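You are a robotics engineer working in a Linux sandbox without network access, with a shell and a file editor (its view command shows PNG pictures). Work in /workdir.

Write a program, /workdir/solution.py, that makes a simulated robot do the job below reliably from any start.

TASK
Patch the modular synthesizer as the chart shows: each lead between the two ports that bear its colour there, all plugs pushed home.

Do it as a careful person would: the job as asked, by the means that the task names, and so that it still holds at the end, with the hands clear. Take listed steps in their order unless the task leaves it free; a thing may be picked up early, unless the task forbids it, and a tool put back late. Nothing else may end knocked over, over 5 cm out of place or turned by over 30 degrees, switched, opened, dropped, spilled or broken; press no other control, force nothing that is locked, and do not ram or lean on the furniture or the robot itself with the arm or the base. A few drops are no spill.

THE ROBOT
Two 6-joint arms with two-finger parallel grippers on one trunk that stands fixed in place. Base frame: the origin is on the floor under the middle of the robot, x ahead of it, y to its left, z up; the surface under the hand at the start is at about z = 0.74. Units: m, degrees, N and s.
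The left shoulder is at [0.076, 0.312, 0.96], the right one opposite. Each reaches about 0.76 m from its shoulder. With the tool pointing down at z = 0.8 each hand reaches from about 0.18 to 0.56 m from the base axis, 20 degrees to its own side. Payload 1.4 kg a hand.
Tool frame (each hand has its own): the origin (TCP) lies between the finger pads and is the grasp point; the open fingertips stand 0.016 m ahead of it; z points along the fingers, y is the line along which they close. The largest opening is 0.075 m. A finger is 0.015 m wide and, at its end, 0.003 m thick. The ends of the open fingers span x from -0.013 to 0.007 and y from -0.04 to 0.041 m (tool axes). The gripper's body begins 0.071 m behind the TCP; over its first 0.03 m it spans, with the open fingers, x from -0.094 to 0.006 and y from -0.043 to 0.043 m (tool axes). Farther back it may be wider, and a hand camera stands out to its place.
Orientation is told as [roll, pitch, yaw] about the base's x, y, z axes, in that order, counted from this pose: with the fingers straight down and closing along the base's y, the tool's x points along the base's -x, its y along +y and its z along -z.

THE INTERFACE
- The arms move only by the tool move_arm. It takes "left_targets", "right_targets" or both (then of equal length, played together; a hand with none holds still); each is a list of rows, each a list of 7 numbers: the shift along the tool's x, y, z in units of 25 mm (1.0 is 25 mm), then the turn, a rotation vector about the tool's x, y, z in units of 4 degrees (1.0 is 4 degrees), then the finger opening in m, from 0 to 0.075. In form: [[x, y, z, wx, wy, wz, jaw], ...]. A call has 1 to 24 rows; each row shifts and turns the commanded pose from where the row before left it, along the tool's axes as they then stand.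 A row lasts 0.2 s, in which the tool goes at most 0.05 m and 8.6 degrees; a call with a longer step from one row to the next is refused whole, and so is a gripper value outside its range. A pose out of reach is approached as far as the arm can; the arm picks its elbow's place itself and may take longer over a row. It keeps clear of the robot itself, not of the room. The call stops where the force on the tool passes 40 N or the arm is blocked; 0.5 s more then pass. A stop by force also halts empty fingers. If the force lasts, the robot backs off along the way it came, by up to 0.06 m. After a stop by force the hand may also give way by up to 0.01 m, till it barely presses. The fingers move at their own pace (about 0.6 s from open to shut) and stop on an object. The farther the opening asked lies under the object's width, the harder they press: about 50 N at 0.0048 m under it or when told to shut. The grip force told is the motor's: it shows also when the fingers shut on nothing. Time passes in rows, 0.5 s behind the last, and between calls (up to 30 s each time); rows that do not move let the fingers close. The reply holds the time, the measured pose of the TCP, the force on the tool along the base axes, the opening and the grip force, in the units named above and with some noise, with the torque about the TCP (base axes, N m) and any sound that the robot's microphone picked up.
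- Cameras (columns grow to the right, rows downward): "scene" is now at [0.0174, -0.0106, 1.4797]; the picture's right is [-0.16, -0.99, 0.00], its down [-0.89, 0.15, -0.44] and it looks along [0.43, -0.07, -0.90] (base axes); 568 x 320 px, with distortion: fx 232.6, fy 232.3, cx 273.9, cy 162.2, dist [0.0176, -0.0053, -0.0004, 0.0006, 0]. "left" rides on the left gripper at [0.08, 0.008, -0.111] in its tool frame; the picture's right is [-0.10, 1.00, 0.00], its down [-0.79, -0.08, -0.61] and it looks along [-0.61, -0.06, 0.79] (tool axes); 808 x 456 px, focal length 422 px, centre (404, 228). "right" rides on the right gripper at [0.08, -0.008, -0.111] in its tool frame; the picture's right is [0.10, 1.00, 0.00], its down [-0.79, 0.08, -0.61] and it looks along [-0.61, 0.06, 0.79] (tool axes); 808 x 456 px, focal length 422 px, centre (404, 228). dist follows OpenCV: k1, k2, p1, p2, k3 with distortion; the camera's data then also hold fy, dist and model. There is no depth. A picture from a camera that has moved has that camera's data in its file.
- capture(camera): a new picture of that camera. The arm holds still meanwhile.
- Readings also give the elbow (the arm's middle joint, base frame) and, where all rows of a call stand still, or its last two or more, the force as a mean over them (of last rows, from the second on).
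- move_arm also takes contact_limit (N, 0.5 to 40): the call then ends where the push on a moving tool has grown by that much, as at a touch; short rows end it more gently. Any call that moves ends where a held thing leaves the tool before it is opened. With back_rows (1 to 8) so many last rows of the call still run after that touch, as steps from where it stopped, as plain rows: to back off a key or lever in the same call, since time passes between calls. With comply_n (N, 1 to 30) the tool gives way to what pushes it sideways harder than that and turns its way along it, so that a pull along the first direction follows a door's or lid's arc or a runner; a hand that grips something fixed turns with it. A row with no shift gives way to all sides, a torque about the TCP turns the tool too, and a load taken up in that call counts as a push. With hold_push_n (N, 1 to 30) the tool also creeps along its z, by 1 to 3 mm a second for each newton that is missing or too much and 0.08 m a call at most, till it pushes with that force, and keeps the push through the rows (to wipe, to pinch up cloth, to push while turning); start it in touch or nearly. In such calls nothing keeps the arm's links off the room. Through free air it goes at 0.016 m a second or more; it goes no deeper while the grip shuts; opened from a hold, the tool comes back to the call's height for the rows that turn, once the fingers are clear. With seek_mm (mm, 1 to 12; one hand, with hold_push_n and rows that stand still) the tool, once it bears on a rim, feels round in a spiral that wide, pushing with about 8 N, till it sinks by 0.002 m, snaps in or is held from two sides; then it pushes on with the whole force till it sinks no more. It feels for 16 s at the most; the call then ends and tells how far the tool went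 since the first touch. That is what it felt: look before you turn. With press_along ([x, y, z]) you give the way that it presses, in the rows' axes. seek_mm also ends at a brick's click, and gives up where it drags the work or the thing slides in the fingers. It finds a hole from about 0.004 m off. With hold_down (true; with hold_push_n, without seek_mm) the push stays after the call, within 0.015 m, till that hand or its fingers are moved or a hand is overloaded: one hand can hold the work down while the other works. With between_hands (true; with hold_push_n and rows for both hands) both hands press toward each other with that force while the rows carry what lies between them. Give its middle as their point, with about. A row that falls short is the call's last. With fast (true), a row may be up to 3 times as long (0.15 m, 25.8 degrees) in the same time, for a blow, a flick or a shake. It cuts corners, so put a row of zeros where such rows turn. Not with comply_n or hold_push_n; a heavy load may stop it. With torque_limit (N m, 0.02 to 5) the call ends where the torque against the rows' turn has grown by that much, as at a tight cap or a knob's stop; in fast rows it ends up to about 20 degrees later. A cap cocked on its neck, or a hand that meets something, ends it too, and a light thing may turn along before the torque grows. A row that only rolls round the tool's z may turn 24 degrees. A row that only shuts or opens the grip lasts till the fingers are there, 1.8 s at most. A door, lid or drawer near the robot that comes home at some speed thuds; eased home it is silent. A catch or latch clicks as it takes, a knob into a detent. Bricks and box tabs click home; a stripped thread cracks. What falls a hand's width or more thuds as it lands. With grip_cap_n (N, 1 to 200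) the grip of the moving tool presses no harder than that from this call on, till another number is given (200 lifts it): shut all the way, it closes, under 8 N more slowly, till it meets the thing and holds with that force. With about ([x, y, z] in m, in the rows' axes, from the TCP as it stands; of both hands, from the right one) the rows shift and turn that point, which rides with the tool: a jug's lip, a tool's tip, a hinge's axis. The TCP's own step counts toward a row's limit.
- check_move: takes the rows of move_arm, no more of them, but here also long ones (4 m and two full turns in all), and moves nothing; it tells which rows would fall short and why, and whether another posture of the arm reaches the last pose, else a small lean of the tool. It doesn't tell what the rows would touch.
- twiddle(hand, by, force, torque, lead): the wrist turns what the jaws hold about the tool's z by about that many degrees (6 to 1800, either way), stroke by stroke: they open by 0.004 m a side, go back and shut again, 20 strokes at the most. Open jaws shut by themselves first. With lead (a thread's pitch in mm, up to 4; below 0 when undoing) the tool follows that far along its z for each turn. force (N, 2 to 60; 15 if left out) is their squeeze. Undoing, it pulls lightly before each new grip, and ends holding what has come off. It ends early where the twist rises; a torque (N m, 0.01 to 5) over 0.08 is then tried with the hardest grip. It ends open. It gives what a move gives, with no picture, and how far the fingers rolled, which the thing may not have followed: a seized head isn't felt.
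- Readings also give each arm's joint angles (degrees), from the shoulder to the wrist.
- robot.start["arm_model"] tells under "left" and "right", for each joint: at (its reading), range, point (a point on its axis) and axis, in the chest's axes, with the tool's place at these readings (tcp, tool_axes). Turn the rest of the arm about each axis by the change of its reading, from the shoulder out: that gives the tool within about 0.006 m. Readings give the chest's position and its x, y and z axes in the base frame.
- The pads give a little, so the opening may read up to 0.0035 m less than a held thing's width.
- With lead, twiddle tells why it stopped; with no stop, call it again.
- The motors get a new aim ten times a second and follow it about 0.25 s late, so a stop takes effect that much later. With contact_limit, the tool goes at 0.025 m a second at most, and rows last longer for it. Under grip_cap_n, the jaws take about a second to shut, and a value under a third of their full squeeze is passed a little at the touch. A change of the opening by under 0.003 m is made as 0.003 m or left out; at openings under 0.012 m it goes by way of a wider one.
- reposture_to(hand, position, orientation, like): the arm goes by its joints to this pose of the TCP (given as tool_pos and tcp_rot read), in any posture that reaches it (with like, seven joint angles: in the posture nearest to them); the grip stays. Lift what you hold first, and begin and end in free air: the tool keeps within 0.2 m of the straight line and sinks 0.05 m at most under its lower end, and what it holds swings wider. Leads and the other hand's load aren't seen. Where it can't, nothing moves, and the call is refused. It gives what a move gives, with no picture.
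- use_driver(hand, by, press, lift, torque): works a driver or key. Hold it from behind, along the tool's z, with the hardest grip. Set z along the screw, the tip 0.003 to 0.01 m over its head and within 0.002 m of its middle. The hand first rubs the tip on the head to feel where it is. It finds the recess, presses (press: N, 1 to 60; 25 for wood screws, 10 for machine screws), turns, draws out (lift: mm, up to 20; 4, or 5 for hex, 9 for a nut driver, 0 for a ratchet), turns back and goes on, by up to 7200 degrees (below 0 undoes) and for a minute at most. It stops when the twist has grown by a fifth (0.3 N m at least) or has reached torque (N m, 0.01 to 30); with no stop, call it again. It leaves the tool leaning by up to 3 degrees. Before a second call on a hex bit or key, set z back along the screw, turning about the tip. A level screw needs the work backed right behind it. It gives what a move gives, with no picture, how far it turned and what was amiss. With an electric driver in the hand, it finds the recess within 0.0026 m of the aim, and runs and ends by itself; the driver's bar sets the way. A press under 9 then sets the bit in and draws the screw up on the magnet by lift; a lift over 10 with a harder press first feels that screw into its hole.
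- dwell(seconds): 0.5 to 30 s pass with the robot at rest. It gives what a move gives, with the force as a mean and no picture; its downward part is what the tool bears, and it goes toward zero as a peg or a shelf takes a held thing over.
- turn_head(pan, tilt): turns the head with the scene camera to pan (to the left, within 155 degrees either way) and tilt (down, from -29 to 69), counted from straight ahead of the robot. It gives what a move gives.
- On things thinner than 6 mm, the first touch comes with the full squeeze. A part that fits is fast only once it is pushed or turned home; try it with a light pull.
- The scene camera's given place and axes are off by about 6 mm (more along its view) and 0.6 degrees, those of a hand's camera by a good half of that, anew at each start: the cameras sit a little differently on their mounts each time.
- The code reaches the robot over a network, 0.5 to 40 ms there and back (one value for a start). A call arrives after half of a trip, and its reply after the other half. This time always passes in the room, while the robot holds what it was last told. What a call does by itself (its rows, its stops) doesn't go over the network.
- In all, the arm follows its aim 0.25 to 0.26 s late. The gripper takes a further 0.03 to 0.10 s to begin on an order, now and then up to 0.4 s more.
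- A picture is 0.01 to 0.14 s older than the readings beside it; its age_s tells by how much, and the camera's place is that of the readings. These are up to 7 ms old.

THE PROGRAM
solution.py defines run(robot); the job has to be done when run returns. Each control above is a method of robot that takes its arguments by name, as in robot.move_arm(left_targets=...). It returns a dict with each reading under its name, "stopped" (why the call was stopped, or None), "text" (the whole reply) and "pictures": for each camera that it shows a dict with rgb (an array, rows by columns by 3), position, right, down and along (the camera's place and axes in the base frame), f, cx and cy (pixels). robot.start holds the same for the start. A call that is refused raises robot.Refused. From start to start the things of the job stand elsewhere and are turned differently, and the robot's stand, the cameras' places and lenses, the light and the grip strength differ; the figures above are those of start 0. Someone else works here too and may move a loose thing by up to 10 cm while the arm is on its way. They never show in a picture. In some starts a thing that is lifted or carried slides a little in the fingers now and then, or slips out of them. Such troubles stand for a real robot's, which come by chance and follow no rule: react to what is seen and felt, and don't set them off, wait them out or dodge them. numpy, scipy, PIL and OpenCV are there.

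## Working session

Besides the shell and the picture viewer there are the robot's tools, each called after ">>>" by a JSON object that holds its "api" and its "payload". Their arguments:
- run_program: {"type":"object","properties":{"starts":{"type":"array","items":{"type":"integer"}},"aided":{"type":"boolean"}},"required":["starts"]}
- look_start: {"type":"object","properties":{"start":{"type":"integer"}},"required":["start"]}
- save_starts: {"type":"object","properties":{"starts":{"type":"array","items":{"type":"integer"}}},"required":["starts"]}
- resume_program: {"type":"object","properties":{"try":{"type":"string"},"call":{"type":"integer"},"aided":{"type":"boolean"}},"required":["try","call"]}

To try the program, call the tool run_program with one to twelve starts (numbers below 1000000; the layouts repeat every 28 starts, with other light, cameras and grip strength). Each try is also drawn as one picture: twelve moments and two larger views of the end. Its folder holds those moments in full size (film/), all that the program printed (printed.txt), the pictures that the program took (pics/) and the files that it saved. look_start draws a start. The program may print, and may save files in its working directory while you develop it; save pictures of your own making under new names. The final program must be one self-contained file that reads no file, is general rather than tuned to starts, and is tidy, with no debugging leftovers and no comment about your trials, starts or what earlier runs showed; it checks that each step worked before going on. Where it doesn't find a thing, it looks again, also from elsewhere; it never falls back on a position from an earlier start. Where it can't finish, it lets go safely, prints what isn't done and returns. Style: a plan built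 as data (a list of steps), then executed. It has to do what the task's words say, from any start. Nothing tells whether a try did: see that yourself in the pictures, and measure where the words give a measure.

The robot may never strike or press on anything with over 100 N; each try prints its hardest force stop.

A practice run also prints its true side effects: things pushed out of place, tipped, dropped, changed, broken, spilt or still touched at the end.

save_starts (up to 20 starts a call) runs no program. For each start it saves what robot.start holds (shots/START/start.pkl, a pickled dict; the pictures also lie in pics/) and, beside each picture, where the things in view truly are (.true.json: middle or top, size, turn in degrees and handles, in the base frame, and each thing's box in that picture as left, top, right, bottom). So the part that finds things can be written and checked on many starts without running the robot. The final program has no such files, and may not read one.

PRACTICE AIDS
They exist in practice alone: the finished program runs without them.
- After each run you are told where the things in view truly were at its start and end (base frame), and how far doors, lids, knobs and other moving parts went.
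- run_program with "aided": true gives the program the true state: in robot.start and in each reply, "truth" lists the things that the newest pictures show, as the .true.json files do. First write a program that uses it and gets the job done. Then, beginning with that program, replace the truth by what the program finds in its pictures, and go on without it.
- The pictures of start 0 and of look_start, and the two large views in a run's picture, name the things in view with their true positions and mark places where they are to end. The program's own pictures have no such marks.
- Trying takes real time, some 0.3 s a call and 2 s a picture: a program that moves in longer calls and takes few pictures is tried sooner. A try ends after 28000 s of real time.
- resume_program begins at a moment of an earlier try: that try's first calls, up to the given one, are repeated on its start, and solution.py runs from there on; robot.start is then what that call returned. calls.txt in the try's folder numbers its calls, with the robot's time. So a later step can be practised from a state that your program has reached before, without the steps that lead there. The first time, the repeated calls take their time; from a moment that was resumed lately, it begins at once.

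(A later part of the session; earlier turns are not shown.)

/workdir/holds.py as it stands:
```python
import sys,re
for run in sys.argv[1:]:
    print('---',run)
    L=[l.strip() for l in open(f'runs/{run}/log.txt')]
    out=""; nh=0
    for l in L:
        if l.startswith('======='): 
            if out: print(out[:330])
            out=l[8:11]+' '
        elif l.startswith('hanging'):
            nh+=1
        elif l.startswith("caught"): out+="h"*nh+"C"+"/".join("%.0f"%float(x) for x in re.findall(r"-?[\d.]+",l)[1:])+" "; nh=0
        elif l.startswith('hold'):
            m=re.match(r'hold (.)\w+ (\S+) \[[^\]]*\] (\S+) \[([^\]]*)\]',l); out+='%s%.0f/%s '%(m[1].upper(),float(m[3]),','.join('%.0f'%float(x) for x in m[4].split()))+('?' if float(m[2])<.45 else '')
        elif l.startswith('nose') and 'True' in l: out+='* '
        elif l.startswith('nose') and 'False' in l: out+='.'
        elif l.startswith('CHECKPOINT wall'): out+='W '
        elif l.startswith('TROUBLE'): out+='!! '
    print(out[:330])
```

>>> {"api": "run_program", "payload": {"starts": [1009,1010,1011,1012,1014,1015]}}

```text
start 1009: the program ran to its end; ended at 600 s after 467 calls; force stops 0; side effects: none; picture: runs/040_start1009/film.png
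truly, at the start (base frame, m): red patch lead middle [0.349, 0.317, 0.751]; red plug middle [0.344, 0.219, 0.754], turned 39.0 degrees; red plug middle [0.381, 0.224, 0.754], turned 97.0 degrees; orange patch lead middle [0.421, 0.327, 0.751]; orange plug middle [0.415, 0.229, 0.754], turned 46.0 degrees; orange plug middle [0.453, 0.234, 0.754], turned 169.0 degrees; yellow patch lead middle [0.392, -0.439, 0.751]; yellow plug middle [0.374, -0.343, 0.754], turned 91.0 degrees; yellow plug middle [0.412, -0.343, 0.754], turned 143.0 degrees; green patch lead middle [0.462, -0.44, 0.751]; green plug middle [0.444, -0.343, 0.754], turned 164.0 degrees; green plug middle [0.482, -0.344, 0.754], turned 20.0 degrees; blue patch lead middle [0.278, 0.308, 0.751]; blue plug middle [0.273, 0.209, 0.754], turned 46.0 degrees; blue plug middle [0.31, 0.214, 0.754], turned 58.0 degrees; purple patch lead middle [0.252, -0.438, 0.751]
truly, at the end (base frame, m): red patch lead middle [0.42, 0.054, 0.815]; red plug middle [0.367, 0.082, 0.799], turned 136.0 degrees; red plug middle [0.399, 0.019, 0.799], turned 95.0 degrees; orange patch lead middle [0.412, 0.028, 0.816]; orange plug middle [0.403, 0.08, 0.799], turned 125.0 degrees; orange plug middle [0.361, -0.009, 0.799], turned 94.0 degrees; yellow patch lead middle [0.422, -0.03, 0.827]; yellow plug middle [0.395, -0.042, 0.799], turned 37.0 degrees; yellow plug middle [0.363, 0.021, 0.799], turned 83.0 degrees; green patch lead middle [0.401, -0.043, 0.825]; green plug middle [0.391, -0.103, 0.799], turned 31.0 degrees; green plug middle [0.365, 0.051, 0.799], turned 85.0 degrees; blue patch lead middle [0.424, -0.105, 0.826]; blue plug middle [0.353, -0.131, 0.799], turned 130.0 degrees; blue plug middle [0.393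, -0.073, 0.799], turned 134.0 degrees; purple patch lead middle [0.422, -0.098, 0.834]

start 1010: the program ran to its end; ended at 601 s after 456 calls; force stops 0; side effects: none; picture: runs/040_start1010/film.png
truly, at the start (base frame, m): red patch lead middle [0.383, 0.348, 0.751]; red plug middle [0.345, 0.258, 0.754], turned 19.0 degrees; red plug middle [0.382, 0.25, 0.754], turned 78.0 degrees; orange patch lead middle [0.455, 0.334, 0.751]; orange plug middle [0.416, 0.243, 0.754], turned 26.0 degrees; orange plug middle [0.453, 0.235, 0.754], turned 149.0 degrees; yellow patch lead middle [0.389, -0.452, 0.751]; yellow plug middle [0.382, -0.354, 0.754], turned 85.0 degrees; yellow plug middle [0.42, -0.358, 0.754], turned 136.0 degrees; green patch lead middle [0.458, -0.461, 0.751]; green plug middle [0.451, -0.362, 0.754], turned 157.0 degrees; green plug middle [0.489, -0.367, 0.754], turned 14.0 degrees; blue patch lead middle [0.314, 0.364, 0.751]; blue plug middle [0.275, 0.273, 0.754], turned 26.0 degrees; blue plug middle [0.312, 0.265, 0.754], turned 38.0 degrees; purple patch lead middle [0.25, -0.435, 0.751]
truly, at the end (base frame, m): red patch lead middle [0.416, 0.052, 0.806]; red plug middle [0.367, 0.083, 0.799], turned 136.0 degrees; red plug middle [0.397, 0.019, 0.799], turned 95.0 degrees; orange patch lead middle [0.411, 0.028, 0.817]; orange plug middle [0.402, 0.08, 0.799], turned 136.0 degrees; orange plug middle [0.359, -0.008, 0.799], turned 94.0 degrees; yellow patch lead middle [0.413, -0.031, 0.824]; yellow plug middle [0.392, -0.042, 0.799], turned 44.0 degrees; yellow plug middle [0.361, 0.022, 0.799], turned 87.0 degrees; green patch lead middle [0.414, -0.034, 0.823]; green plug middle [0.387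, -0.103, 0.799], turned 39.0 degrees; green plug middle [0.364, 0.052, 0.799], turned 86.0 degrees; blue patch lead middle [0.421, -0.107, 0.831]; blue plug middle [0.349, -0.13, 0.799], turned 113.0 degrees; blue plug middle [0.39, -0.072, 0.799], turned 154.0 degrees; purple patch lead middle [0.417, -0.097, 0.843]

start 1011: the program ran to its end; ended at 662 s after 489 calls; force stops 0; side effects: none; picture: runs/040_start1011/film.png
truly, at the start (base frame, m): red patch lead middle [0.393, 0.347, 0.751]; red plug middle [0.358, 0.255, 0.754], turned 21.0 degrees; red plug middle [0.395, 0.249, 0.754], turned 79.0 degrees; orange patch lead middle [0.465, 0.334, 0.751]; orange plug middle [0.429, 0.242, 0.754], turned 28.0 degrees; orange plug middle [0.466, 0.236, 0.754], turned 151.0 degrees; yellow patch lead middle [0.401, -0.407, 0.751]; yellow plug middle [0.382, -0.311, 0.754], turned 92.0 degrees; yellow plug middle [0.42, -0.311, 0.754], turned 143.0 degrees; green patch lead middle [0.471, -0.407, 0.751]; green plug middle [0.452, -0.31, 0.754], turned 164.0 degrees; green plug middle [0.49, -0.31, 0.754], turned 21.0 degrees; blue patch lead middle [0.323, 0.36, 0.751]; blue plug middle [0.287, 0.268, 0.754], turned 27.0 degrees; blue plug middle [0.324, 0.262, 0.754], turned 39.0 degrees; purple patch lead middle [0.261, -0.407, 0.751]
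truly, at the end (base frame, m): red patch lead middle [0.424, 0.056, 0.814]; red plug middle [0.371, 0.081, 0.799], turned 134.0 degrees; red plug middle [0.406, 0.019, 0.799], turned 109.0 degrees; orange patch lead middle [0.439, 0.03, 0.828]; orange plug middle [0.369, -0.01, 0.799], turned 112.0 degrees; orange plug middle [0.408, 0.08, 0.799], turned 135.0 degrees; yellow patch lead middle [0.422, -0.031, 0.825]; yellow plug middle [0.404, -0.042, 0.799], turned 45.0 degrees; yellow plug middle [0.37, 0.02, 0.799], turned 87.0 degrees; green patch lead middle [0.424, -0.033, 0.825]; green plug middle [0.402, -0.103, 0.799], turned 27.0 degrees; green plug middle [0.371, 0.05, 0.799], turned 88.0 degrees; blue patch lead middle [0.422, -0.114, 0.829]; blue plug middle [0.365, -0.133, 0.799], turned 113.0 degrees; blue plug middle [0.403, -0.072, 0.799], turned 153.0 degrees; purple patch lead middle [0.427, -0.095, 0.846]

start 1012: the program ran to its end; ended at 611 s after 472 calls; force stops 0; side effects: none; picture: runs/040_start1012/film.png
truly, at the start (base frame, m): red patch lead middle [0.339, 0.321, 0.751]; red plug middle [0.352, 0.223, 0.754], turned 50.0 degrees; red plug middle [0.388, 0.236, 0.754], turned 108.0 degrees; orange patch lead middle [0.407, 0.344, 0.751]; orange plug middle [0.42, 0.247, 0.754], turned 57.0 degrees; orange plug middle [0.456, 0.259, 0.754], turned -180.0 degrees; yellow patch lead middle [0.386, -0.451, 0.751]; yellow plug middle [0.375, -0.353, 0.754], turned 87.0 degrees; yellow plug middle [0.413, -0.356, 0.754], turned 139.0 degrees; green patch lead middle [0.456, -0.457, 0.751]; green plug middle [0.444, -0.359, 0.754], turned 160.0 degrees; green plug middle [0.482, -0.362, 0.754], turned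 17.0 degrees; blue patch lead middle [0.271, 0.298, 0.751]; blue plug middle [0.284, 0.2, 0.754], turned 56.0 degrees; blue plug middle [0.32, 0.212, 0.754], turned 69.0 degrees; purple patch lead middle [0.246, -0.44, 0.751]
truly, at the end (base frame, m): red patch lead middle [0.391, 0.054, 0.815]; red plug middle [0.337, 0.079, 0.799], turned 135.0 degrees; red plug middle [0.374, 0.019, 0.799], turned 95.0 degrees; orange patch lead middle [0.401, 0.029, 0.824]; orange plug middle [0.372, 0.08, 0.799], turned 134.0 degrees; orange plug middle [0.338, -0.012, 0.799], turned 92.0 degrees; yellow patch lead middle [0.394, -0.03, 0.824]; yellow plug middle [0.375, -0.042, 0.799], turned 43.0 degrees; yellow plug middle [0.338, 0.018, 0.799], turned 85.0 degrees; green patch lead middle [0.363, -0.037, 0.823]; green plug middle [0.376, -0.103, 0.799], turned 26.0 degrees; green plug middle [0.337, 0.049, 0.799], turned 85.0 degrees; blue patch lead middle [0.408, -0.106, 0.827]; blue plug middle [0.341, -0.134, 0.799], turned 112.0 degrees; blue plug middle [0.375, -0.073, 0.799], turned 153.0 degrees; purple patch lead middle [0.398, -0.1, 0.854]

start 1014: the program ran to its end; ended at 624 s after 456 calls; force stops 0; side effects: none; picture: runs/040_start1014/film.png
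truly, at the start (base frame, m): red patch lead middle [0.396, 0.338, 0.751]; red plug middle [0.353, 0.25, 0.754], turned 16.0 degrees; red plug middle [0.389, 0.24, 0.754], turned 74.0 degrees; orange patch lead middle [0.466, 0.32, 0.751]; orange plug middle [0.422, 0.231, 0.754], turned 23.0 degrees; orange plug middle [0.459, 0.221, 0.754], turned 146.0 degrees; yellow patch lead middle [0.375, -0.426, 0.751]; yellow plug middle [0.363, -0.328, 0.754], turned 88.0 degrees; yellow plug middle [0.401, -0.331, 0.754], turned 140.0 degrees; green patch lead middle [0.445, -0.431, 0.751]; green plug middle [0.433, -0.333, 0.754], turned 161.0 degrees; green plug middle [0.471, -0.335, 0.754], turned 17.0 degrees; blue patch lead middle [0.327, 0.357, 0.751]; blue plug middle [0.283, 0.269, 0.754], turned 23.0 degrees; blue plug middle [0.32, 0.259, 0.754], turned 35.0 degrees; purple patch lead middle [0.236, -0.417, 0.751]
truly, at the end (base frame, m): red patch lead middle [0.392, 0.052, 0.817]; red plug middle [0.339, 0.077, 0.799], turned 136.0 degrees; red plug middle [0.373, 0.015, 0.799], turned 93.0 degrees; orange patch lead middle [0.384, 0.024, 0.818]; orange plug middle [0.375, 0.076, 0.799], turned 134.0 degrees; orange plug middle [0.336, -0.014, 0.799], turned 104.0 degrees; yellow patch lead middle [0.391, -0.034, 0.824]; yellow plug middle [0.37, -0.046, 0.799], turned 46.0 degrees; yellow plug middle [0.337, 0.016, 0.799], turned 87.0 degrees; green patch lead middle [0.375, -0.046, 0.826]; green plug middle [0.368, -0.107, 0.799], turned 28.0 degrees; green plug middle [0.338, 0.047, 0.799], turned 87.0 degrees; blue patch lead middle [0.398, -0.104, 0.828]; blue plug middle [0.331, -0.136, 0.799], turned 130.0 degrees; blue plug middle [0.369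, -0.077, 0.799], turned 129.0 degrees; purple patch lead middle [0.399, -0.103, 0.836]

start 1015: the program ran to its end; ended at 618 s after 466 calls; force stops 0; side effects: none; picture: runs/040_start1015/film.png
truly, at the start (base frame, m): red patch lead middle [0.347, 0.324, 0.751]; red plug middle [0.348, 0.226, 0.754], turned 43.0 degrees; red plug middle [0.385, 0.234, 0.754], turned 101.0 degrees; orange patch lead middle [0.418, 0.339, 0.751]; orange plug middle [0.419, 0.24, 0.754], turned 50.0 degrees; orange plug middle [0.456, 0.248, 0.754], turned 173.0 degrees; yellow patch lead middle [0.401, -0.426, 0.751]; yellow plug middle [0.362, -0.336, 0.754], turned 104.0 degrees; yellow plug middle [0.399, -0.328, 0.754], turned 156.0 degrees; green patch lead middle [0.469, -0.412, 0.751]; green plug middle [0.43, -0.321, 0.754], turned 177.0 degrees; green plug middle [0.467, -0.313, 0.754], turned 33.0 degrees; blue patch lead middle [0.277, 0.311, 0.751]; blue plug middle [0.277, 0.212, 0.754], turned 49.0 degrees; blue plug middle [0.315, 0.22, 0.754], turned 61.0 degrees; purple patch lead middle [0.264, -0.456, 0.751]
truly, at the end (base frame, m): red patch lead middle [0.415, 0.052, 0.813]; red plug middle [0.364, 0.083, 0.799], turned 143.0 degrees; red plug middle [0.396, 0.02, 0.799], turned 94.0 degrees; orange patch lead middle [0.423, 0.032, 0.823]; orange plug middle [0.4, 0.081, 0.799], turned 148.0 degrees; orange plug middle [0.358, -0.008, 0.799], turned 85.0 degrees; yellow patch lead middle [0.412, -0.03, 0.823]; yellow plug middle [0.392, -0.041, 0.799], turned 45.0 degrees; yellow plug middle [0.36, 0.022, 0.799], turned 87.0 degrees; green patch lead middle [0.413, -0.033, 0.824]; green plug middle [0.388, -0.102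, 0.799], turned 32.0 degrees; green plug middle [0.362, 0.053, 0.799], turned 88.0 degrees; blue patch lead middle [0.422, -0.105, 0.831]; blue plug middle [0.35, -0.13, 0.799], turned 110.0 degrees; blue plug middle [0.39, -0.071, 0.799], turned 154.0 degrees; purple patch lead middle [0.418, -0.095, 0.843]
```

```bash
cd /workdir; grep -H 'TROUBLE\|pop\|thud\|out of reach\|PANEL MOVED\|faults' runs/040*/log.txt | cut -c1-220; cat runs/040*/printed.txt; grep -h 'standing' runs/040_start1009/log.txt; grep -h 'chart\|survey\|cast' runs/040*/log.txt | grep -v '==='
```

```text
runs/040_start1009/log.txt:faults {}
runs/040_start1010/log.txt:faults {}
runs/040_start1011/log.txt:faults {}
runs/040_start1012/log.txt:faults {}
runs/040_start1014/log.txt:faults {}
runs/040_start1015/log.txt:faults {}
   standing (0, 0) red 0.65 -0.5
   standing (1, 2) red 0.3 0.0
   standing (1, 0) orange 0.53 -0.5
   standing (0, 3) orange 0.64 -0.5
   standing (0, 2) yellow 0.59 0.0
   standing (1, 4) yellow 0.47 0.0
   standing (0, 1) green 0.66 -0.5
   standing (1, 6) green 0.67 0.0
   standing (1, 5) blue 0.67 0.0
   standing (0, 7) blue 0.67 0.0
   standing (0, 4) purple 0.67 0.0
   standing (1, 8) purple 0.56 -0.5
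   standing (0, 6) white 0.48 -0.5
   standing (1, 9) white 0.52 0.0
   standing (1, 2) red 0.36 -0.5
survey 0.88 0.91
cast [-0.02206387  0.05386241] 5
cast [-0.00054182  0.06524973] 5
chart 0.74 {'red': ((0, 0), (1, 2)), 'orange': ((1, 0), (0, 3)), 'yellow': ((0, 2), (1, 4)), 'green': ((0, 1), (1, 6)), 'blue': ((1, 5), (0, 7)), 'purple': ((0, 4), (1, 8)), 'white': ((0, 6), (1, 9))}
survey 0.88 0.91
cast [0.04347931 0.07425602] 5
cast [0.03151284 0.06081228] 5
chart 0.75 {'red': ((0, 0), (1, 2)), 'orange': ((1, 0), (0, 3)), 'yellow': ((0, 2), (1, 4)), 'green': ((0, 1), (1, 6)), 'blue': ((1, 5), (0, 7)), 'purple': ((0, 4), (1, 8)), 'white': ((0, 6), (1, 9))}
survey 0.85 0.9
cast [0.0951539  0.11771335] 5
cast [0.06843291 0.111497  ] 5
chart 0.69 {'red': ((0, 0), (1, 2)), 'orange': ((1, 0), (0, 3)), 'yellow': ((0, 2), (1, 4)), 'green': ((0, 1), (1, 6)), 'blue': ((1, 5), (0, 7)), 'purple': ((0, 4), (1, 8)), 'white': ((0, 6), (1, 9))}
survey 0.88 0.9
cast [0.07650243 0.11204775] 5
cast [0.04293571 0.08889656] 5
chart 0.75 {'red': ((0, 0), (1, 2)), 'orange': ((1, 0), (0, 3)), 'yellow': ((0, 2), (1, 4)), 'green': ((0, 1), (1, 6)), 'blue': ((1, 5), (0, 7)), 'purple': ((0, 4), (1, 8)), 'white': ((0, 6), (1, 9))}
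survey 0.89 0.92
cast [-0.00310244  0.06050806] 5
cast [0.01277982 0.05728967] 5
chart 0.73 {'red': ((0, 0), (1, 2)), 'orange': ((1, 0), (0, 3)), 'yellow': ((0, 2), (1, 4)), 'green': ((0, 1), (1, 6)), 'blue': ((1, 5), (0, 7)), 'purple': ((0, 4), (1, 8)), 'white': ((0, 6), (1, 9))}
survey 0.88 0.91
cast [0.01164471 0.0911475 ] 5
cast [0.02510057 0.10919718] 5
chart 0.74 {'red': ((0, 0), (1, 2)), 'orange': ((1, 0), (0, 3)), 'yellow': ((0, 2), (1, 4)), 'green': ((0, 1), (1, 6)), 'blue': ((1, 5), (0, 7)), 'purple': ((0, 4), (1, 8)), 'white': ((0, 6), (1, 9))}
```

View /workdir/runs/040_start1011/film.png

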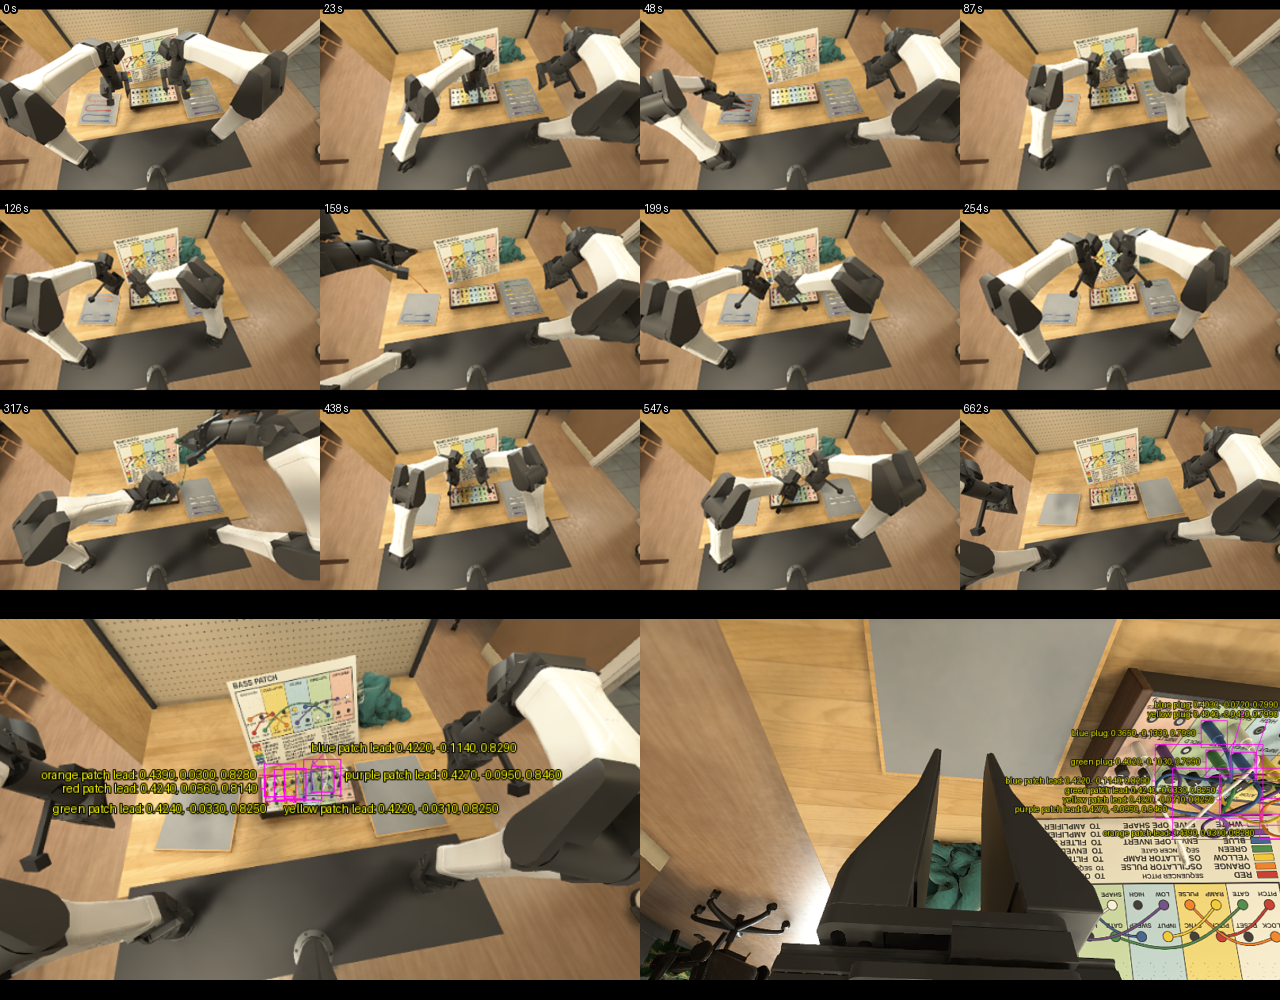

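```bash
cd /workdir; cat show.py; python holds.py $(cd runs; ls -d 040*) | cut -c1-200 | head -120
```

```text
import sys
from lib import *
# show.py RUN GLOB COLS W H SCALE : crops around the first plug
run,pat,cols,W,H,S=sys.argv[1],sys.argv[2],int(sys.argv[3]),int(sys.argv[4]),int(sys.argv[5]),float(sys.argv[6])
fs=sorted(sum([glob.glob(f'runs/{run}/v{p}*.pkl') for p in pat.split(',')],[]))
ims=[]
for f in fs:
    v=load_view(f); pl=v.meta['plugs']
    im=cv2.resize(v.rgb,None,fx=S,fy=S,interpolation=cv2.INTER_CUBIC if S>1 else cv2.INTER_AREA)
    if len(sys.argv)<8:
        for p in pl: draw_plug(v,p,im,S=S)
    c=v.project(middle(pl[0])) if pl else v.size/2
    w,h=int(min(W,808)*S),int(min(H,456)*S)
    x=int(np.clip(c[0]*S-w/2,0,im.shape[1]-w)); y=int(np.clip(c[1]*S-h/2,0,im.shape[0]-h))
    im=im[y:y+h,x:x+w,::-1].copy(); cv2.putText(im,f.split('/')[-1][1:-4]+' '+f.split('/')[1][-3:],(4,14),0,.5,(255,255,255),1)
    ims.append(np.pad(im,((0,2),(0,2),(0,0))))
while len(ims)%cols: ims.append(0*ims[0])
cv2.imwrite('view/a.png',np.vstack([np.hstack(ims[i:i+cols]) for i in range(0,len(ims),cols)]))
--- 040_start1009
fin 
gau 
gau 
rea 
red hhhhhC57/14/-1 L55/15,2 R60/14,-1 W L15/16,0 R26/14,2 L15/16,0 * R27/14,2 * 
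ora hhhC62/17/-4 L56/15,2 R61/17,-3 W L19/17,4 R26/16,0 L20/17,4 * R26/16,0 * 
yel hhhhC63/16/-4 L60/16,-1 R57/16,0 W L26/16,0 R19/17,3 L27/16,1 .* R18/17,3 * 
gre hhhC62/14/-2 L62/14,-0 R55/12,-0 W L30/13,1 R18/12,2 L31/13,1 .* R18/12,2 * 
blu hhhC63/16/-3 L57/14,2 R65/16,-2 W L21/15,3 R28/15,0 L21/15,2 * R28/15,0 * 
pur hhhC62/14/-1 L64/14,-1 R56/14,0 W L22/13,-0 R30/14,2 L22/13,-0 * R30/14,2 * 
whi hhhhC65/15/-1 L66/14,1 R57/15,-0 W L29/15,3 R25/15,0 L32/15,3 * R24/15,0 * 
che 
--- 040_start1010
fin 
gau 
gau 
rea 
red hhhC61/15/-5 L57/15,1 R58/14,-4 W L21/16,2 R33/13,-0 W L21/16,2 R27/13,-0 L21/15,2 * R29/13,0 * 
ora hhhC62/14/-1 L57/15,2 R60/14,-1 W L26/15,2 R30/14,1 L27/16,2 * R30/14,1 * 
yel hhhC62/15/-2 L62/15,0 R57/14,1 W L28/14,2 R23/15,1 L28/15,2 * R25/15,2 * 
gre hhhC64/16/-2 L61/16,-1 R57/15,1 W L28/15,1 R22/16,3 L28/15,1 * R22/16,3 * 
blu hhhhC63/14/-3 L56/14,2 R66/14,-4 W L26/15,3 R27/11,-1 L27/15,3 * R27/11,-2 * 
pur hhhhC62/14/-2 L65/15,-1 R57/15,1 W L28/14,0 R24/15,2 L28/14,0 * R24/16,2 * 
whi hhhC62/16/0 L65/15,4 R56/13,1 W L27/18,6 R23/14,3 L28/18,6 * R22/14,3 * 
che 
--- 040_start1011
fin 
gau 
gau 
rea 
red hhhC68/13/2 L58/14,2 R61/14,-2 W L22/15,2 R28/13,0 L23/15,3 * R32/13,2 .R31/13,1 * 
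ora hhhC63/16/-3 L58/16,1 R65/16,-2 W L28/16,2 R30/15,-1 L28/16,2 * R31/15,-2 * 
yel hhhC64/15/-5 L60/14,-2 R58/15,0 W L32/13,0 R23/15,1 L32/13,0 * R23/15,1 * 
gre hhhC67/20/-4 hC65/17/-5 L60/16,-6 R58/17,1 W L27/14,-1 R26/17,1 L25/14,-2 * R28/17,2 * 
blu hhhC62/15/-3 L57/13,1 R64/15,-3 W L28/14,2 R33/13,-1 W L29/14,2 R27/13,-0 L29/14,2 * R26/13,-1 * 
pur hhhhC63/16/-3 L65/16,-3 R57/14,0 W L24/13,-3 R26/15,1 L24/13,-3 L24/13,-3 ...* R30/15,2 * 
whi hhhC64/17/-1 L64/17,0 R57/15,1 W L30/16,2 R34/15,2 W L30/16,2 R25/15,2 L31/16,2 * R25/16,2 * 
che 
--- 040_start1012
fin 
gau 
gau 
rea 
red hhhC61/15/-3 L57/15,2 R58/15,-4 W L19/16,2 R27/14,0 L19/16,2 * R29/13,1 * 
ora hhhC61/17/-3 L57/12,2 R59/17,-3 W L21/13,2 R30/16,0 L22/12,2 * R30/16,0 * 
yel hhhhC64/15/-3 L61/15,-1 R58/14,2 W L32/14,0 R19/16,4 L32/14,0 * R19/15,4 * 
gre hhhC63/17/-7 hC63/16/-2 L61/16,-1 R58/16,2 W L31/15,0 R20/17,3 L32/15,1 * R20/17,3 * 
blu hhhC61/16/-8 hC61/17/-6 hC60/15/-5 L57/14,2 R64/16,-6 W L26/16,3 R33/14,-1 W L26/16,3 R21/14,0 L26/15,4 * R20/14,0 * 
pur hhhhC63/17/-5 L65/18,-4 R57/14,2 W L26/15,-2 R25/15,3 L24/16,-3 .* R26/15,4 * 
whi hhhhC63/15/-1 L66/15,1 R57/18,2 W L27/15,2 R23/19,3 L27/15,2 * R25/19,4 * 
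che 
--- 040_start1014
fin 
gau 
gau 
rea 
red hhhC62/15/-6 hC63/17/-5 L56/14,1 R61/17,-3 W L24/15,1 R30/15,-1 L26/15,1 * R30/15,-1 * 
ora hhhC62/16/-3 L57/14,1 R60/16,-2 W L25/14,2 R20/15,0 L27/15,3 * R20/15,0 * 
yel hhhC63/16/-3 L61/16,-2 R57/15,0 W L31/15,0 R21/15,1 L32/15,1 * R21/16,1 * 
gre hhhC62/15/-2 L62/15,-2 R57/16,1 W L35/14,0 R27/16,2 W L30/15,1 R27/16,1 L32/15,2 * R27/16,1 * 
blu hhhC62/16/-5 L57/15,1 R62/16,-5 W L23/15,1 R37/14,-1 W L23/15,1 R29/14,-0 L24/15,1 * R30/14,0 * 
pur hhhC62/16/-2 L64/16,-1 R57/15,1 W L24/15,0 R19/16,2 L24/15,0 * R19/16,2 * 
whi hhhC59/15/0 L66/14,3 R57/14,1 W L30/16,4 R26/15,0 L30/16,4 * R26/14,1 * 
che 
--- 040_start1015
fin 
gau 
gau 
rea 
red hhhC62/14/-5 L56/13,1 R59/14,-5 W L26/14,2 R36/12,-1 W L25/14,2 R28/12,-0 L25/13,2 * R29/12,-0 * 
ora hhhC61/14/-6 hC62/15/-5 L57/16,1 R61/15,-2 W L14/17,2 R27/14,1 L14/17,3 * R29/14,1 * 
yel hhhhC63/16/-2 L61/16,-1 R56/14,1 W L32/16,0 R22/14,2 L32/16,0 * R24/14,2 * 
gre hhhC63/15/-3 L61/15,-1 R57/16,1 W L30/15,1 R23/17,2 L31/15,1 * R24/17,3 * 
blu hhhC62/16/-4 L57/14,1 R65/16,-2 W L25/14,1 R30/15,0 L27/14,1 * R30/14,0 * 
pur hhhC63/15/-3 L66/16,-5 R56/14,1 W L32/14,-2 R26/15,2 L32/13,-2 * R27/15,2 * 
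whi hhhC61/16/-0 L65/16,3 R56/12,1 W L28/18,6 R26/12,2 L29/18,6 * R25/12,1 ?* 
che 
```

```bash
cd /workdir; cat src/a_geom.py src/b_panel.py src/c_arm.py
```

```text
from collections import namedtuple

import numpy as np
import cv2
from scipy.interpolate import interp1d
from scipy.optimize import least_squares
from scipy.spatial.transform import Rotation

cv2.setNumThreads(1)

HANDS = ('left', 'right')
UP = np.array([0.0, 0.0, 1.0])


# ---------------------------------------------------------------- geometry

def unit(v):
    return v / np.sqrt(np.einsum('...i,...i', v, v) + 1e-20)[..., None]


def turn(rotvec):
    return cv2.Rodrigues(np.asarray(rotvec, float))[0]


def rotvec(R):
    return Rotation.from_matrix(R).as_rotvec()


def frame(R=None, p=(0, 0, 0)):
    T = np.eye(4)
    T[:3, :3] = np.eye(3) if R is None else R
    T[:3, 3] = p
    return T


def inverse(T):
    return frame(T[:3, :3].T, -T[:3, :3].T @ T[:3, 3])


def apply(T, points):
    return np.asarray(points, float) @ T[:3, :3].T + T[:3, 3]


def nudge(x):
    """The small motion given by a shift and a rotation vector."""
    return frame(turn(x[3:6]), x[:3])


def gap(A, B):
    """Distance (m) and angle (degrees) between two poses."""
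    return (np.linalg.norm(A[:3, 3] - B[:3, 3]),
            np.degrees(np.linalg.norm(rotvec(A[:3, :3].T @ B[:3, :3]))))


def tool_axes(roll, pitch, yaw):
    angles = Rotation.from_euler('xyz', [roll, pitch, yaw], degrees=True)
    return angles.as_matrix() @ np.diag([-1.0, 1.0, -1.0])


def tool_pose(reply, hand):
    return frame(tool_axes(*reply[hand + '_tcp_rot']), reply[hand + '_tool_pos'])


class View:
    """A picture with its camera; pose is the best estimate of where the camera truly was."""

    def __init__(self, picture):
        self.rgb = np.ascontiguousarray(picture['rgb'])
        self.gray = cv2.cvtColor(self.rgb, cv2.COLOR_RGB2GRAY).astype(np.float32)
        axes = np.array([picture['right'], picture['down'], picture['along']]).T
        self.told = frame(Rotation.from_matrix(axes).as_matrix(), picture['position'])
        self.pose = self.told.copy()
        self.f = np.array([picture['f'], picture.get('fy', picture['f'])], float)
        self.c = np.array([picture['cx'], picture['cy']], float) - 0.5
        self.dist = np.array(picture['dist'], float) if 'dist' in picture else None
        self.size = np.array(self.gray.shape[::-1])
        self.cast, self.maps = np.array([0.03, 0.08], np.float32), {}
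        self.free = self.frame_mask()       # 0 where something hides what is looked for

    def frame_mask(self):
        return np.pad(np.ones(self.size[::-1] - 4, np.float32), 2)

    def pixels(self, local):
        """Pixels of points given in the camera's frame."""
        xy = local[..., :2] / np.maximum(local[..., 2:], 1e-3)
        if self.dist is not None:
            k1, k2, p1, p2, k3 = self.dist
            xy = np.clip(xy, -2, 2)
            x, y = xy[..., 0], xy[..., 1]
            r2 = x * x + y * y
            k = 1 + r2 * (k1 + r2 * (k2 + r2 * k3))
            xy = np.stack([x * k + 2 * p1 * x * y + p2 * (r2 + 2 * x * x),
                           y * k + p1 * (r2 + 2 * y * y) + 2 * p2 * x * y], -1)
        return xy * self.f + self.c

    def project(self, points):
        return self.pixels(apply(inverse(self.pose), points))

    def inside(self, uv, margin=0):
        return np.all((uv >= margin) & (uv <= self.size - 1 - margin), -1)

    def rays(self, uv):
        xy = (np.asarray(uv, float) - self.c) / self.f
        return np.concatenate([xy, np.ones_like(xy[..., :1])], -1) @ self.pose[:3, :3].T

    def on_level(self, uv, z):
        rays = self.rays(uv)
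        return self.pose[:3, 3] + rays * (z - self.pose[2, 3]) / rays[..., 2:]


def sample(image, uv):
    """Bilinear values of an image at pixel places of any shape."""
    flat = np.asarray(uv, np.float32).reshape(-1, 2)
    n = len(flat)
    grid = np.zeros((-(-n // 1024) * 1024, 2), np.float32)
    grid[:n] = flat
    out = cv2.remap(image, grid.reshape(-1, 1024, 2), None, cv2.INTER_LINEAR, borderMode=cv2.BORDER_REPLICATE)
    return out.reshape((-1,) + image.shape[2:])[:n].reshape(np.shape(uv)[:-1] + image.shape[2:])


class Sheet:
    """A raster on a plane: rows run along the plane's x, columns along its y."""

    def __init__(self, x0, x1, y0, y1, pitch):
        self.origin, self.pitch = np.array([x0, y0]), pitch
        x, y = np.meshgrid(np.arange(x0, x1, pitch), np.arange(y0, y1, pitch), indexing='ij')
        self.points = np.stack([x, y, 0 * x], -1).astype(np.float32)

    def index(self, xy):
        return np.round((np.asarray(xy)[..., :2] - self.origin) / self.pitch).astype(int)

    def place(self, index):
        return self.origin + np.asarray(index) * self.pitch

    def draw(self, view, image, plane_in_camera):
        """The image as it falls on the plane, and where it does."""
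        local = apply(plane_in_camera, self.points)
        uv = view.pixels(local).astype(np.float32)
        seen = view.inside(uv) & (local[..., 2] > 0.02)
        return cv2.remap(image, uv, None, cv2.INTER_LINEAR, borderMode=cv2.BORDER_REPLICATE), seen


# ---------------------------------------------------------------- the synthesizer's panel
# Panel frame: the origin is in the middle of the front row of ports, x to the back, y to the left.

TABLE_Z = 0.74
PANEL_Z = TABLE_Z + 0.048
PORT_PITCH, ROW_PITCH = 0.0304, 0.036
PORTS = {(row, col): np.array([row * ROW_PITCH, (4.5 - col) * PORT_PITCH, 0.0])
         for row in range(2) for col in range(10)}
MODULE_TINTS = np.array([(215, 208, 190), (235, 208, 110), (190, 208, 208), (200, 215, 155), (235, 190, 160)])


def panel_sketch(points):
    """The rough look of the synthesizer from above, at points of the panel frame."""
    x, y = points[..., 0], points[..., 1]
    rgb = np.empty(x.shape + (3,), np.float32)
    rgb[:] = (70, 55, 45)
    face = (x > -0.024) & (x < 0.104) & (abs(y) < 5 * PORT_PITCH)
    rgb[face] = MODULE_TINTS[np.clip((2.5 - y / (2 * PORT_PITCH)).astype(int), 0, 4)][face]
    across = y % PORT_PITCH - PORT_PITCH / 2
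    for row, radius in ((0, 0.0057), (ROW_PITCH, 0.0057), (0.075, 0.009)):
        rgb[face & (np.hypot(x - row, across) < radius)] = 55
    return rgb


def opponent(rgb):
    """Log brightness and two colour differences, which a colour cast only shifts."""
    r, g, b = np.moveaxis(np.log(rgb.astype(np.float32) + 12), -1, 0)
    return np.stack([(r + g + b) / 3, 3 * (r - g), 1.5 * (g - b)], -1)


def find_panel_roughly(view):
    """The best match of the sketch in a picture: (score, panel pose)."""
    sheet = Sheet(0.10, 0.65, -0.42, 0.42, 0.003)
    rgb, _ = sheet.draw(view, view.rgb, inverse(view.pose) @ frame(p=(0, 0, PANEL_Z)))
    look = cv2.GaussianBlur(opponent(rgb), (0, 0), 1.0)
    stamp = Sheet(-0.029, 0.109, -0.162, 0.162, sheet.pitch)
    sketch = cv2.GaussianBlur(opponent(panel_sketch(stamp.points)), (0, 0), 1.0)
    best = (-1.0, None)
    for yaw in np.radians(np.arange(-45, 46, 3)):
        spin = frame(turn(UP * yaw), (0.37, 0, 0)) @ frame(p=(-0.37, 0, 0))
        cells = (apply(spin, sheet.points)[..., :2] - sheet.origin) / sheet.pitch
        turned = cv2.remap(look, cells[..., ::-1].astype(np.float32), None, cv2.INTER_LINEAR,
                           borderMode=cv2.BORDER_REPLICATE)
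        _, score, _, (col, row) = cv2.minMaxLoc(cv2.matchTemplate(turned, sketch, cv2.TM_CCOEFF_NORMED))
        if score > best[0]:
            best = (score, spin @ frame(p=(*(sheet.place((row, col)) - stamp.origin), PANEL_Z)))
    return best


def peak(scores):
    """The highest score of a map and its place to a fraction of a cell; no score on the map's rim."""
    _, top, _, (col, row) = cv2.minMaxLoc(scores)
    if not (0 < row < scores.shape[0] - 1 and 0 < col < scores.shape[1] - 1):
        return 0.0, np.zeros(2)
    lines = scores[row - 1:row + 2, col], scores[row, col - 1:col + 2]
    return top, np.array([row, col]) + [(a - c) / min(2 * (a - 2 * b + c), -1e-6) for a, b, c in lines]


def fit_plane_pose(view, guess, points, uv, trust):
    """The plane's pose in the camera from its points and their pixels, and which of them agree."""
    def misses(x, keep=slice(None)):
        return view.pixels(apply(guess @ nudge(x), points[keep])) - uv[keep]

    def solve(keep):
        return least_squares(lambda x: np.r_[misses(x, keep).ravel(), x[:3] * 30, x[3:] * trust], np.zeros(6),
                             loss='soft_l1', f_scale=0.4, x_scale=[0.01] * 3 + [0.05] * 3).x

    keep = np.linalg.norm(misses(solve(slice(None))), axis=1) < 2.0
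    if keep.sum() >= 4:
        x = solve(keep)
        return guess @ nudge(x), np.linalg.norm(misses(x), axis=1) < 1.2
    return guess, keep


class Panel:
    """Follows the panel in the hand cameras' pictures, by its ports and by the print learnt from a clear view."""

    def __init__(self):
        self.sheet = Sheet(-0.055, 0.130, -0.185, 0.185, 0.0005)
        ring = np.min([np.hypot(*np.moveaxis(self.sheet.points[..., :2] - p[:2], -1, 0)) for p in PORTS.values()], 0)
        self.face = cv2.GaussianBlur(np.where(ring < 0.0057, 60, 200).astype(np.float32), (0, 0), 1.2)
        self.marks = [(p[:2], (0.008, 0.008)) for p in PORTS.values()]
        self.learnt = False

    def learn(self, view, in_camera):
        self.face = self.sheet.draw(view, view.gray, in_camera)[0]
        self.marks += [(p[:2] - (0.0125, 0), (0.005, 0.013)) for p in PORTS.values()]
        self.marks += [(np.array([0.095, p[1]]), (0.005, 0.012)) for p in PORTS.values() if p[0] == 0]
        self.marks += [(np.array([-0.022, k * 2 * PORT_PITCH + PORT_PITCH]), (0.005, 0.011)) for k in range(-2, 2)]
        self.learnt = True

    def match(self, view, in_camera, reach):
        """Marks found within reach of where they are expected: their places and their shifts on the plane."""
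        gray, seen = self.sheet.draw(view, view.gray, in_camera)
        margin = int(reach / self.sheet.pitch)
        places, shifts = [], []
        for centre, half in self.marks:
            (r0, c0), (r1, c1) = self.sheet.index(centre - half), self.sheet.index(centre + half) + 1
            if not seen[r0:r1, c0:c1].all():
                continue
            window = gray[r0 - margin:r1 + margin, c0 - margin:c1 + margin]
            score, at = peak(cv2.matchTemplate(window, self.face[r0:r1, c0:c1], cv2.TM_CCOEFF_NORMED))
            if score > (0.7 if self.learnt else 0.55):
                places.append([*centre, 0])
                shifts.append([*((at - margin) * self.sheet.pitch), 0])
        return np.array(places).reshape(-1, 3), np.array(shifts).reshape(-1, 3)

    def locate(self, view, guess, trusted):
        """The panel's pose in the camera and the marks that bear it out; or None. A trusted guess has its tilt right."""
        pose = guess
        for reach in (0.014, 0.006, 0.003):
            places, shifts = self.match(view, pose, reach)
            if len(places) < 7:
                return None
            apart = np.linalg.norm(shifts[:, None] - shifts[None], axis=2)
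            alike = apart < 0.002 + 0.08 * np.linalg.norm(places[:, None] - places[None], axis=2)
            keep = alike.mean(1) > 0.6 * alike.mean(1).max()
            places, uv = places[keep], view.pixels(apply(pose, places + shifts))[keep]
            pose, agree = fit_plane_pose(view, guess if trusted else pose, places, uv, 40 if trusted else 6)
            if agree.sum() < 7:
                return None
        printed = ~np.isin(places[agree, 0], (0, ROW_PITCH))
        return (pose, places[agree]) if printed.sum() >= 3 or not self.learnt else None


# ---------------------------------------------------------------- the arms' true geometry

FINGER_TIP = np.array([0.006, 0.0013, 0.016])      # the corner that the camera sees, beyond half the opening
LINK_MASSES = (1.0, 1.0, 0.45, 0.4, 0.9)
SAG_PER_NM = np.radians([0, 0.05, 0.05, 0.3, 0.6, 0])


class Linkage:
    """One arm's joints. The true angles differ from the read ones by offsets and by sag."""

    def __init__(self, start, hand):
        model = start['arm_model'][hand]
        chest = frame(np.array(start['chest axes']).T, start['chest position'])
        self.used = [i for i, axis in enumerate(model['axis']) if np.linalg.norm(axis) > 0.5]
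        self.rest = np.radians(model['at'])[self.used]
        self.limits = np.radians(model['range'])[self.used]
        self.pivots = apply(chest, np.array(model['point'])[self.used])
        self.axes = np.array([unit(chest[:3, :3] @ model['axis'][i]) for i in self.used])
        axes = Rotation.from_matrix(np.array(model['tool_axes']).T).as_matrix()
        self.tool = chest @ frame(axes, model['tcp'])
        self.camera = inverse(tool_pose(start, hand)) @ View(start['pictures'][hand]).told
        self.offsets, self.mount, self.base = np.zeros((3, 6))

    def seat(self):
        """How the whole arm truly stands off its told place."""
        return frame(p=self.pivots[0]) @ nudge(self.base) @ frame(p=-self.pivots[0])

    def chain(self, q, seat=np.eye(4)):
        R, t, pivots, axes = seat[:3, :3], seat[:3, 3], [], []
        for pivot, axis, angle in zip(self.pivots, self.axes, q - self.rest):
            pivots.append(R @ pivot + t)
            axes.append(R @ axis)
            R = R @ turn(axis * angle)
            t = pivots[-1] - R @ pivot
        return frame(R, t) @ self.tool, np.array(pivots), np.array(axes)

    def sag(self, q):
        tool, pivots, axes = self.chain(q)
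        centres = np.array([(pivots[1] + pivots[2]) / 2, (pivots[2] + pivots[3]) / 2, pivots[3], pivots[4],
                            apply(tool, (-0.04, 0, -0.1))])
        weights = np.outer(LINK_MASSES, -9.8 * UP)
        borne = np.array([2, 3, 3, 4, 6])[None] > np.arange(6)[:, None]
        moments = np.cross(centres[None] - pivots[:, None], weights[None]) * borne[..., None]
        return SAG_PER_NM * np.einsum('jmk,jk->j', moments, axes)

    def solve(self, pose, q):
        """Joint angles near q for a tool pose, whether or not they are in range; None if there are none."""
        for _ in range(40):
            tool, pivots, axes = self.chain(q)
            error = np.r_[pose[:3, 3] - tool[:3, 3], 0.2 * rotvec(pose[:3, :3] @ tool[:3, :3].T)]
            if np.abs(error).max() < 2e-5:
                return q
            J = np.vstack([np.cross(axes, tool[:3, 3] - pivots).T, 0.2 * axes.T])
            step = np.linalg.solve(J.T @ J + 1e-6 * np.eye(6), J.T @ error)
            q = np.clip(q + step * min(1, 0.5 / np.abs(step).max()), self.limits[:, 0] - 0.5, self.limits[:, 1] + 0.5)
        return None

    def angles_for(self, true_pose, q):
        """The angles that are read when the tool truly has this pose."""
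        pose = inverse(self.seat()) @ true_pose
        for seed in (q, *(np.r_[q[:5], roll] for roll in (0, -1.5, 1.5))):
            found = self.solve(pose, seed)
            if found is not None:
                return found - self.offsets - self.sag(found)
        return None

    def true_pose(self, q):
        return self.chain(q + self.offsets + self.sag(q), self.seat())[0]

    def camera_in_tool(self):
        return self.camera @ nudge(self.mount)

    def slack(self, q):
        """Degrees left to the nearest joint limit."""
        if q is None:
            return -90.0
        return np.degrees(np.minimum(q - self.limits[:, 0], self.limits[:, 1] - q).min())


def find_finger_tips(views, camera, opening):
    """The pixels of both open fingertips, from pictures of one hand with different backgrounds."""
    lightest = np.max([v.rgb.max(2) / np.percentile(v.gray, 80) for v in views], 0).astype(np.float32)
    tips = []
    for side in (-1, 1):
        corner = (FINGER_TIP + (0, opening / 2, 0)) * (1, side, 1)
        expected = views[0].pixels(apply(inverse(camera), corner))
        grid = np.stack(np.meshgrid(np.arange(-32, 32, 0.25), np.arange(-30, 55, 0.25)), -1) + expected
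        patch = sample(lightest, grid)
        dark = (patch < (np.percentile(patch[-60:], 15) + np.percentile(patch[:60], 30)) / 2).astype(np.uint8)
        _, labels = cv2.connectedComponents(dark)
        finger = labels == np.bincount(labels[-1], weights=dark[-1]).argmax()
        top = np.flatnonzero(finger.sum(1) >= 8)[0]
        cap = np.flatnonzero(finger[top + 10])
        if top < 4 or not 8 < len(cap) < 60:
            return None
        tips.append((corner, np.array([grid[0, cap, 0].mean(), grid[top, 0, 1]])))
    return tips


def twist_columns(points, pivots, axes):
    """How points move per radian about each axis: shape (points, 3, axes)."""
    return np.cross(axes[None], points[:, None] - pivots[None]).transpose(0, 2, 1)


def motion_columns(points, pose):
    """How points move with a small shift and turn along the axes of a pose: shape (points, 3, 6)."""
    shifts = np.broadcast_to(pose[:3, :3], (len(points), 3, 3))
    return np.concatenate([shifts, twist_columns(points, np.tile(pose[:3, 3], (3, 1)), pose[:3, :3].T)], 2)


class Calibration:
    """Fits the arms' joint offsets, seats and camera mounts, and the panel's pose, to all sightings of the panel."""
    ARM_SPREAD = np.r_[np.radians([0.4, 0.4, 0.4, 3, 3, 3]), [0.003] * 3, np.radians([0.3] * 3),
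                       [0.002] * 3, np.radians([0.6] * 3)]
    PANEL_SPREAD = np.r_[0.008, 0.008, 0.0005, np.radians([0.1, 0.1, 2])]

    def __init__(self, linkages):
        self.linkages = linkages
        self.sightings, self.tips = [], {hand: [] for hand in HANDS}
        self.rough, self.x = [], np.zeros(36)

    def place_panel(self, pose):
        """The panel stands at a new place, about here."""
        yaw = np.arctan2(pose[1, 0], pose[0, 0])
        self.rough.append(frame(turn(UP * yaw), (*pose[:2, 3], PANEL_Z)))
        self.x = np.r_[self.x, np.zeros(6)]

    def panel(self, k=-1):
        return self.rough[k] @ nudge(self.x[36:].reshape(-1, 6)[k])

    def add(self, hand, q, in_camera, places):
        values, vectors = np.linalg.eigh(np.cov(places[:, :2].T))
        spokes = np.c_[(vectors * np.sqrt(2 * np.abs(values))).T, [0, 0]]
        points = places.mean(0) + np.vstack([spokes, -spokes])
        self.sightings.append((hand, q + self.linkages[hand].sag(q), len(self.rough) - 1,
                               points, apply(in_camera, points)))

    def equations(self):
        """Weighted linear equations (A, b) for a correction of all unknowns."""
        for hand, q, k, points, seen in self.sightings:
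            link, first = self.linkages[hand], 18 * HANDS.index(hand)
            tool, pivots, axes = link.chain(q + link.offsets, link.seat())
            camera = tool @ link.camera_in_tool()
            seen, due = apply(camera, seen), apply(self.panel(k), points)
            A = np.zeros((len(points), 3, len(self.x)))
            A[..., first:first + 18] = np.concatenate([twist_columns(seen, pivots, axes), motion_columns(seen, camera),
                                                       motion_columns(seen, frame(p=link.pivots[0]))], 2)
            A[..., 36 + 6 * k:42 + 6 * k] = -motion_columns(due, self.panel(k))
            scale = np.hypot(0.001, np.std(due - seen))
            yield A.reshape(-1, len(self.x)) / scale, (due - seen).ravel() / scale
        for hand, tips in self.tips.items():
            camera, first = self.linkages[hand].camera_in_tool(), 18 * HANDS.index(hand) + 6
            for corner, ray in tips:
                local = apply(inverse(camera), corner)
                across = np.c_[np.eye(2), -ray] / 0.0002
                A = np.zeros((2, len(self.x)))
                A[:, first:first + 6] = across @ motion_columns(local[None], frame())[0]
                yield A, across @ local

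    def fit(self, rounds=3):
        weights = 1 / np.r_[self.ARM_SPREAD, self.ARM_SPREAD, np.tile(self.PANEL_SPREAD, len(self.rough))]
        for _ in range(rounds):
            As, bs = zip((np.diag(weights), -self.x * weights), *self.equations())
            A = np.vstack(As)
            self.x = self.x + np.linalg.solve(A.T @ A, A.T @ np.concatenate(bs))
            for hand, own in zip(HANDS, self.x[:36].reshape(2, 3, 6)):
                link = self.linkages[hand]
                link.offsets, link.mount, link.base = own
```

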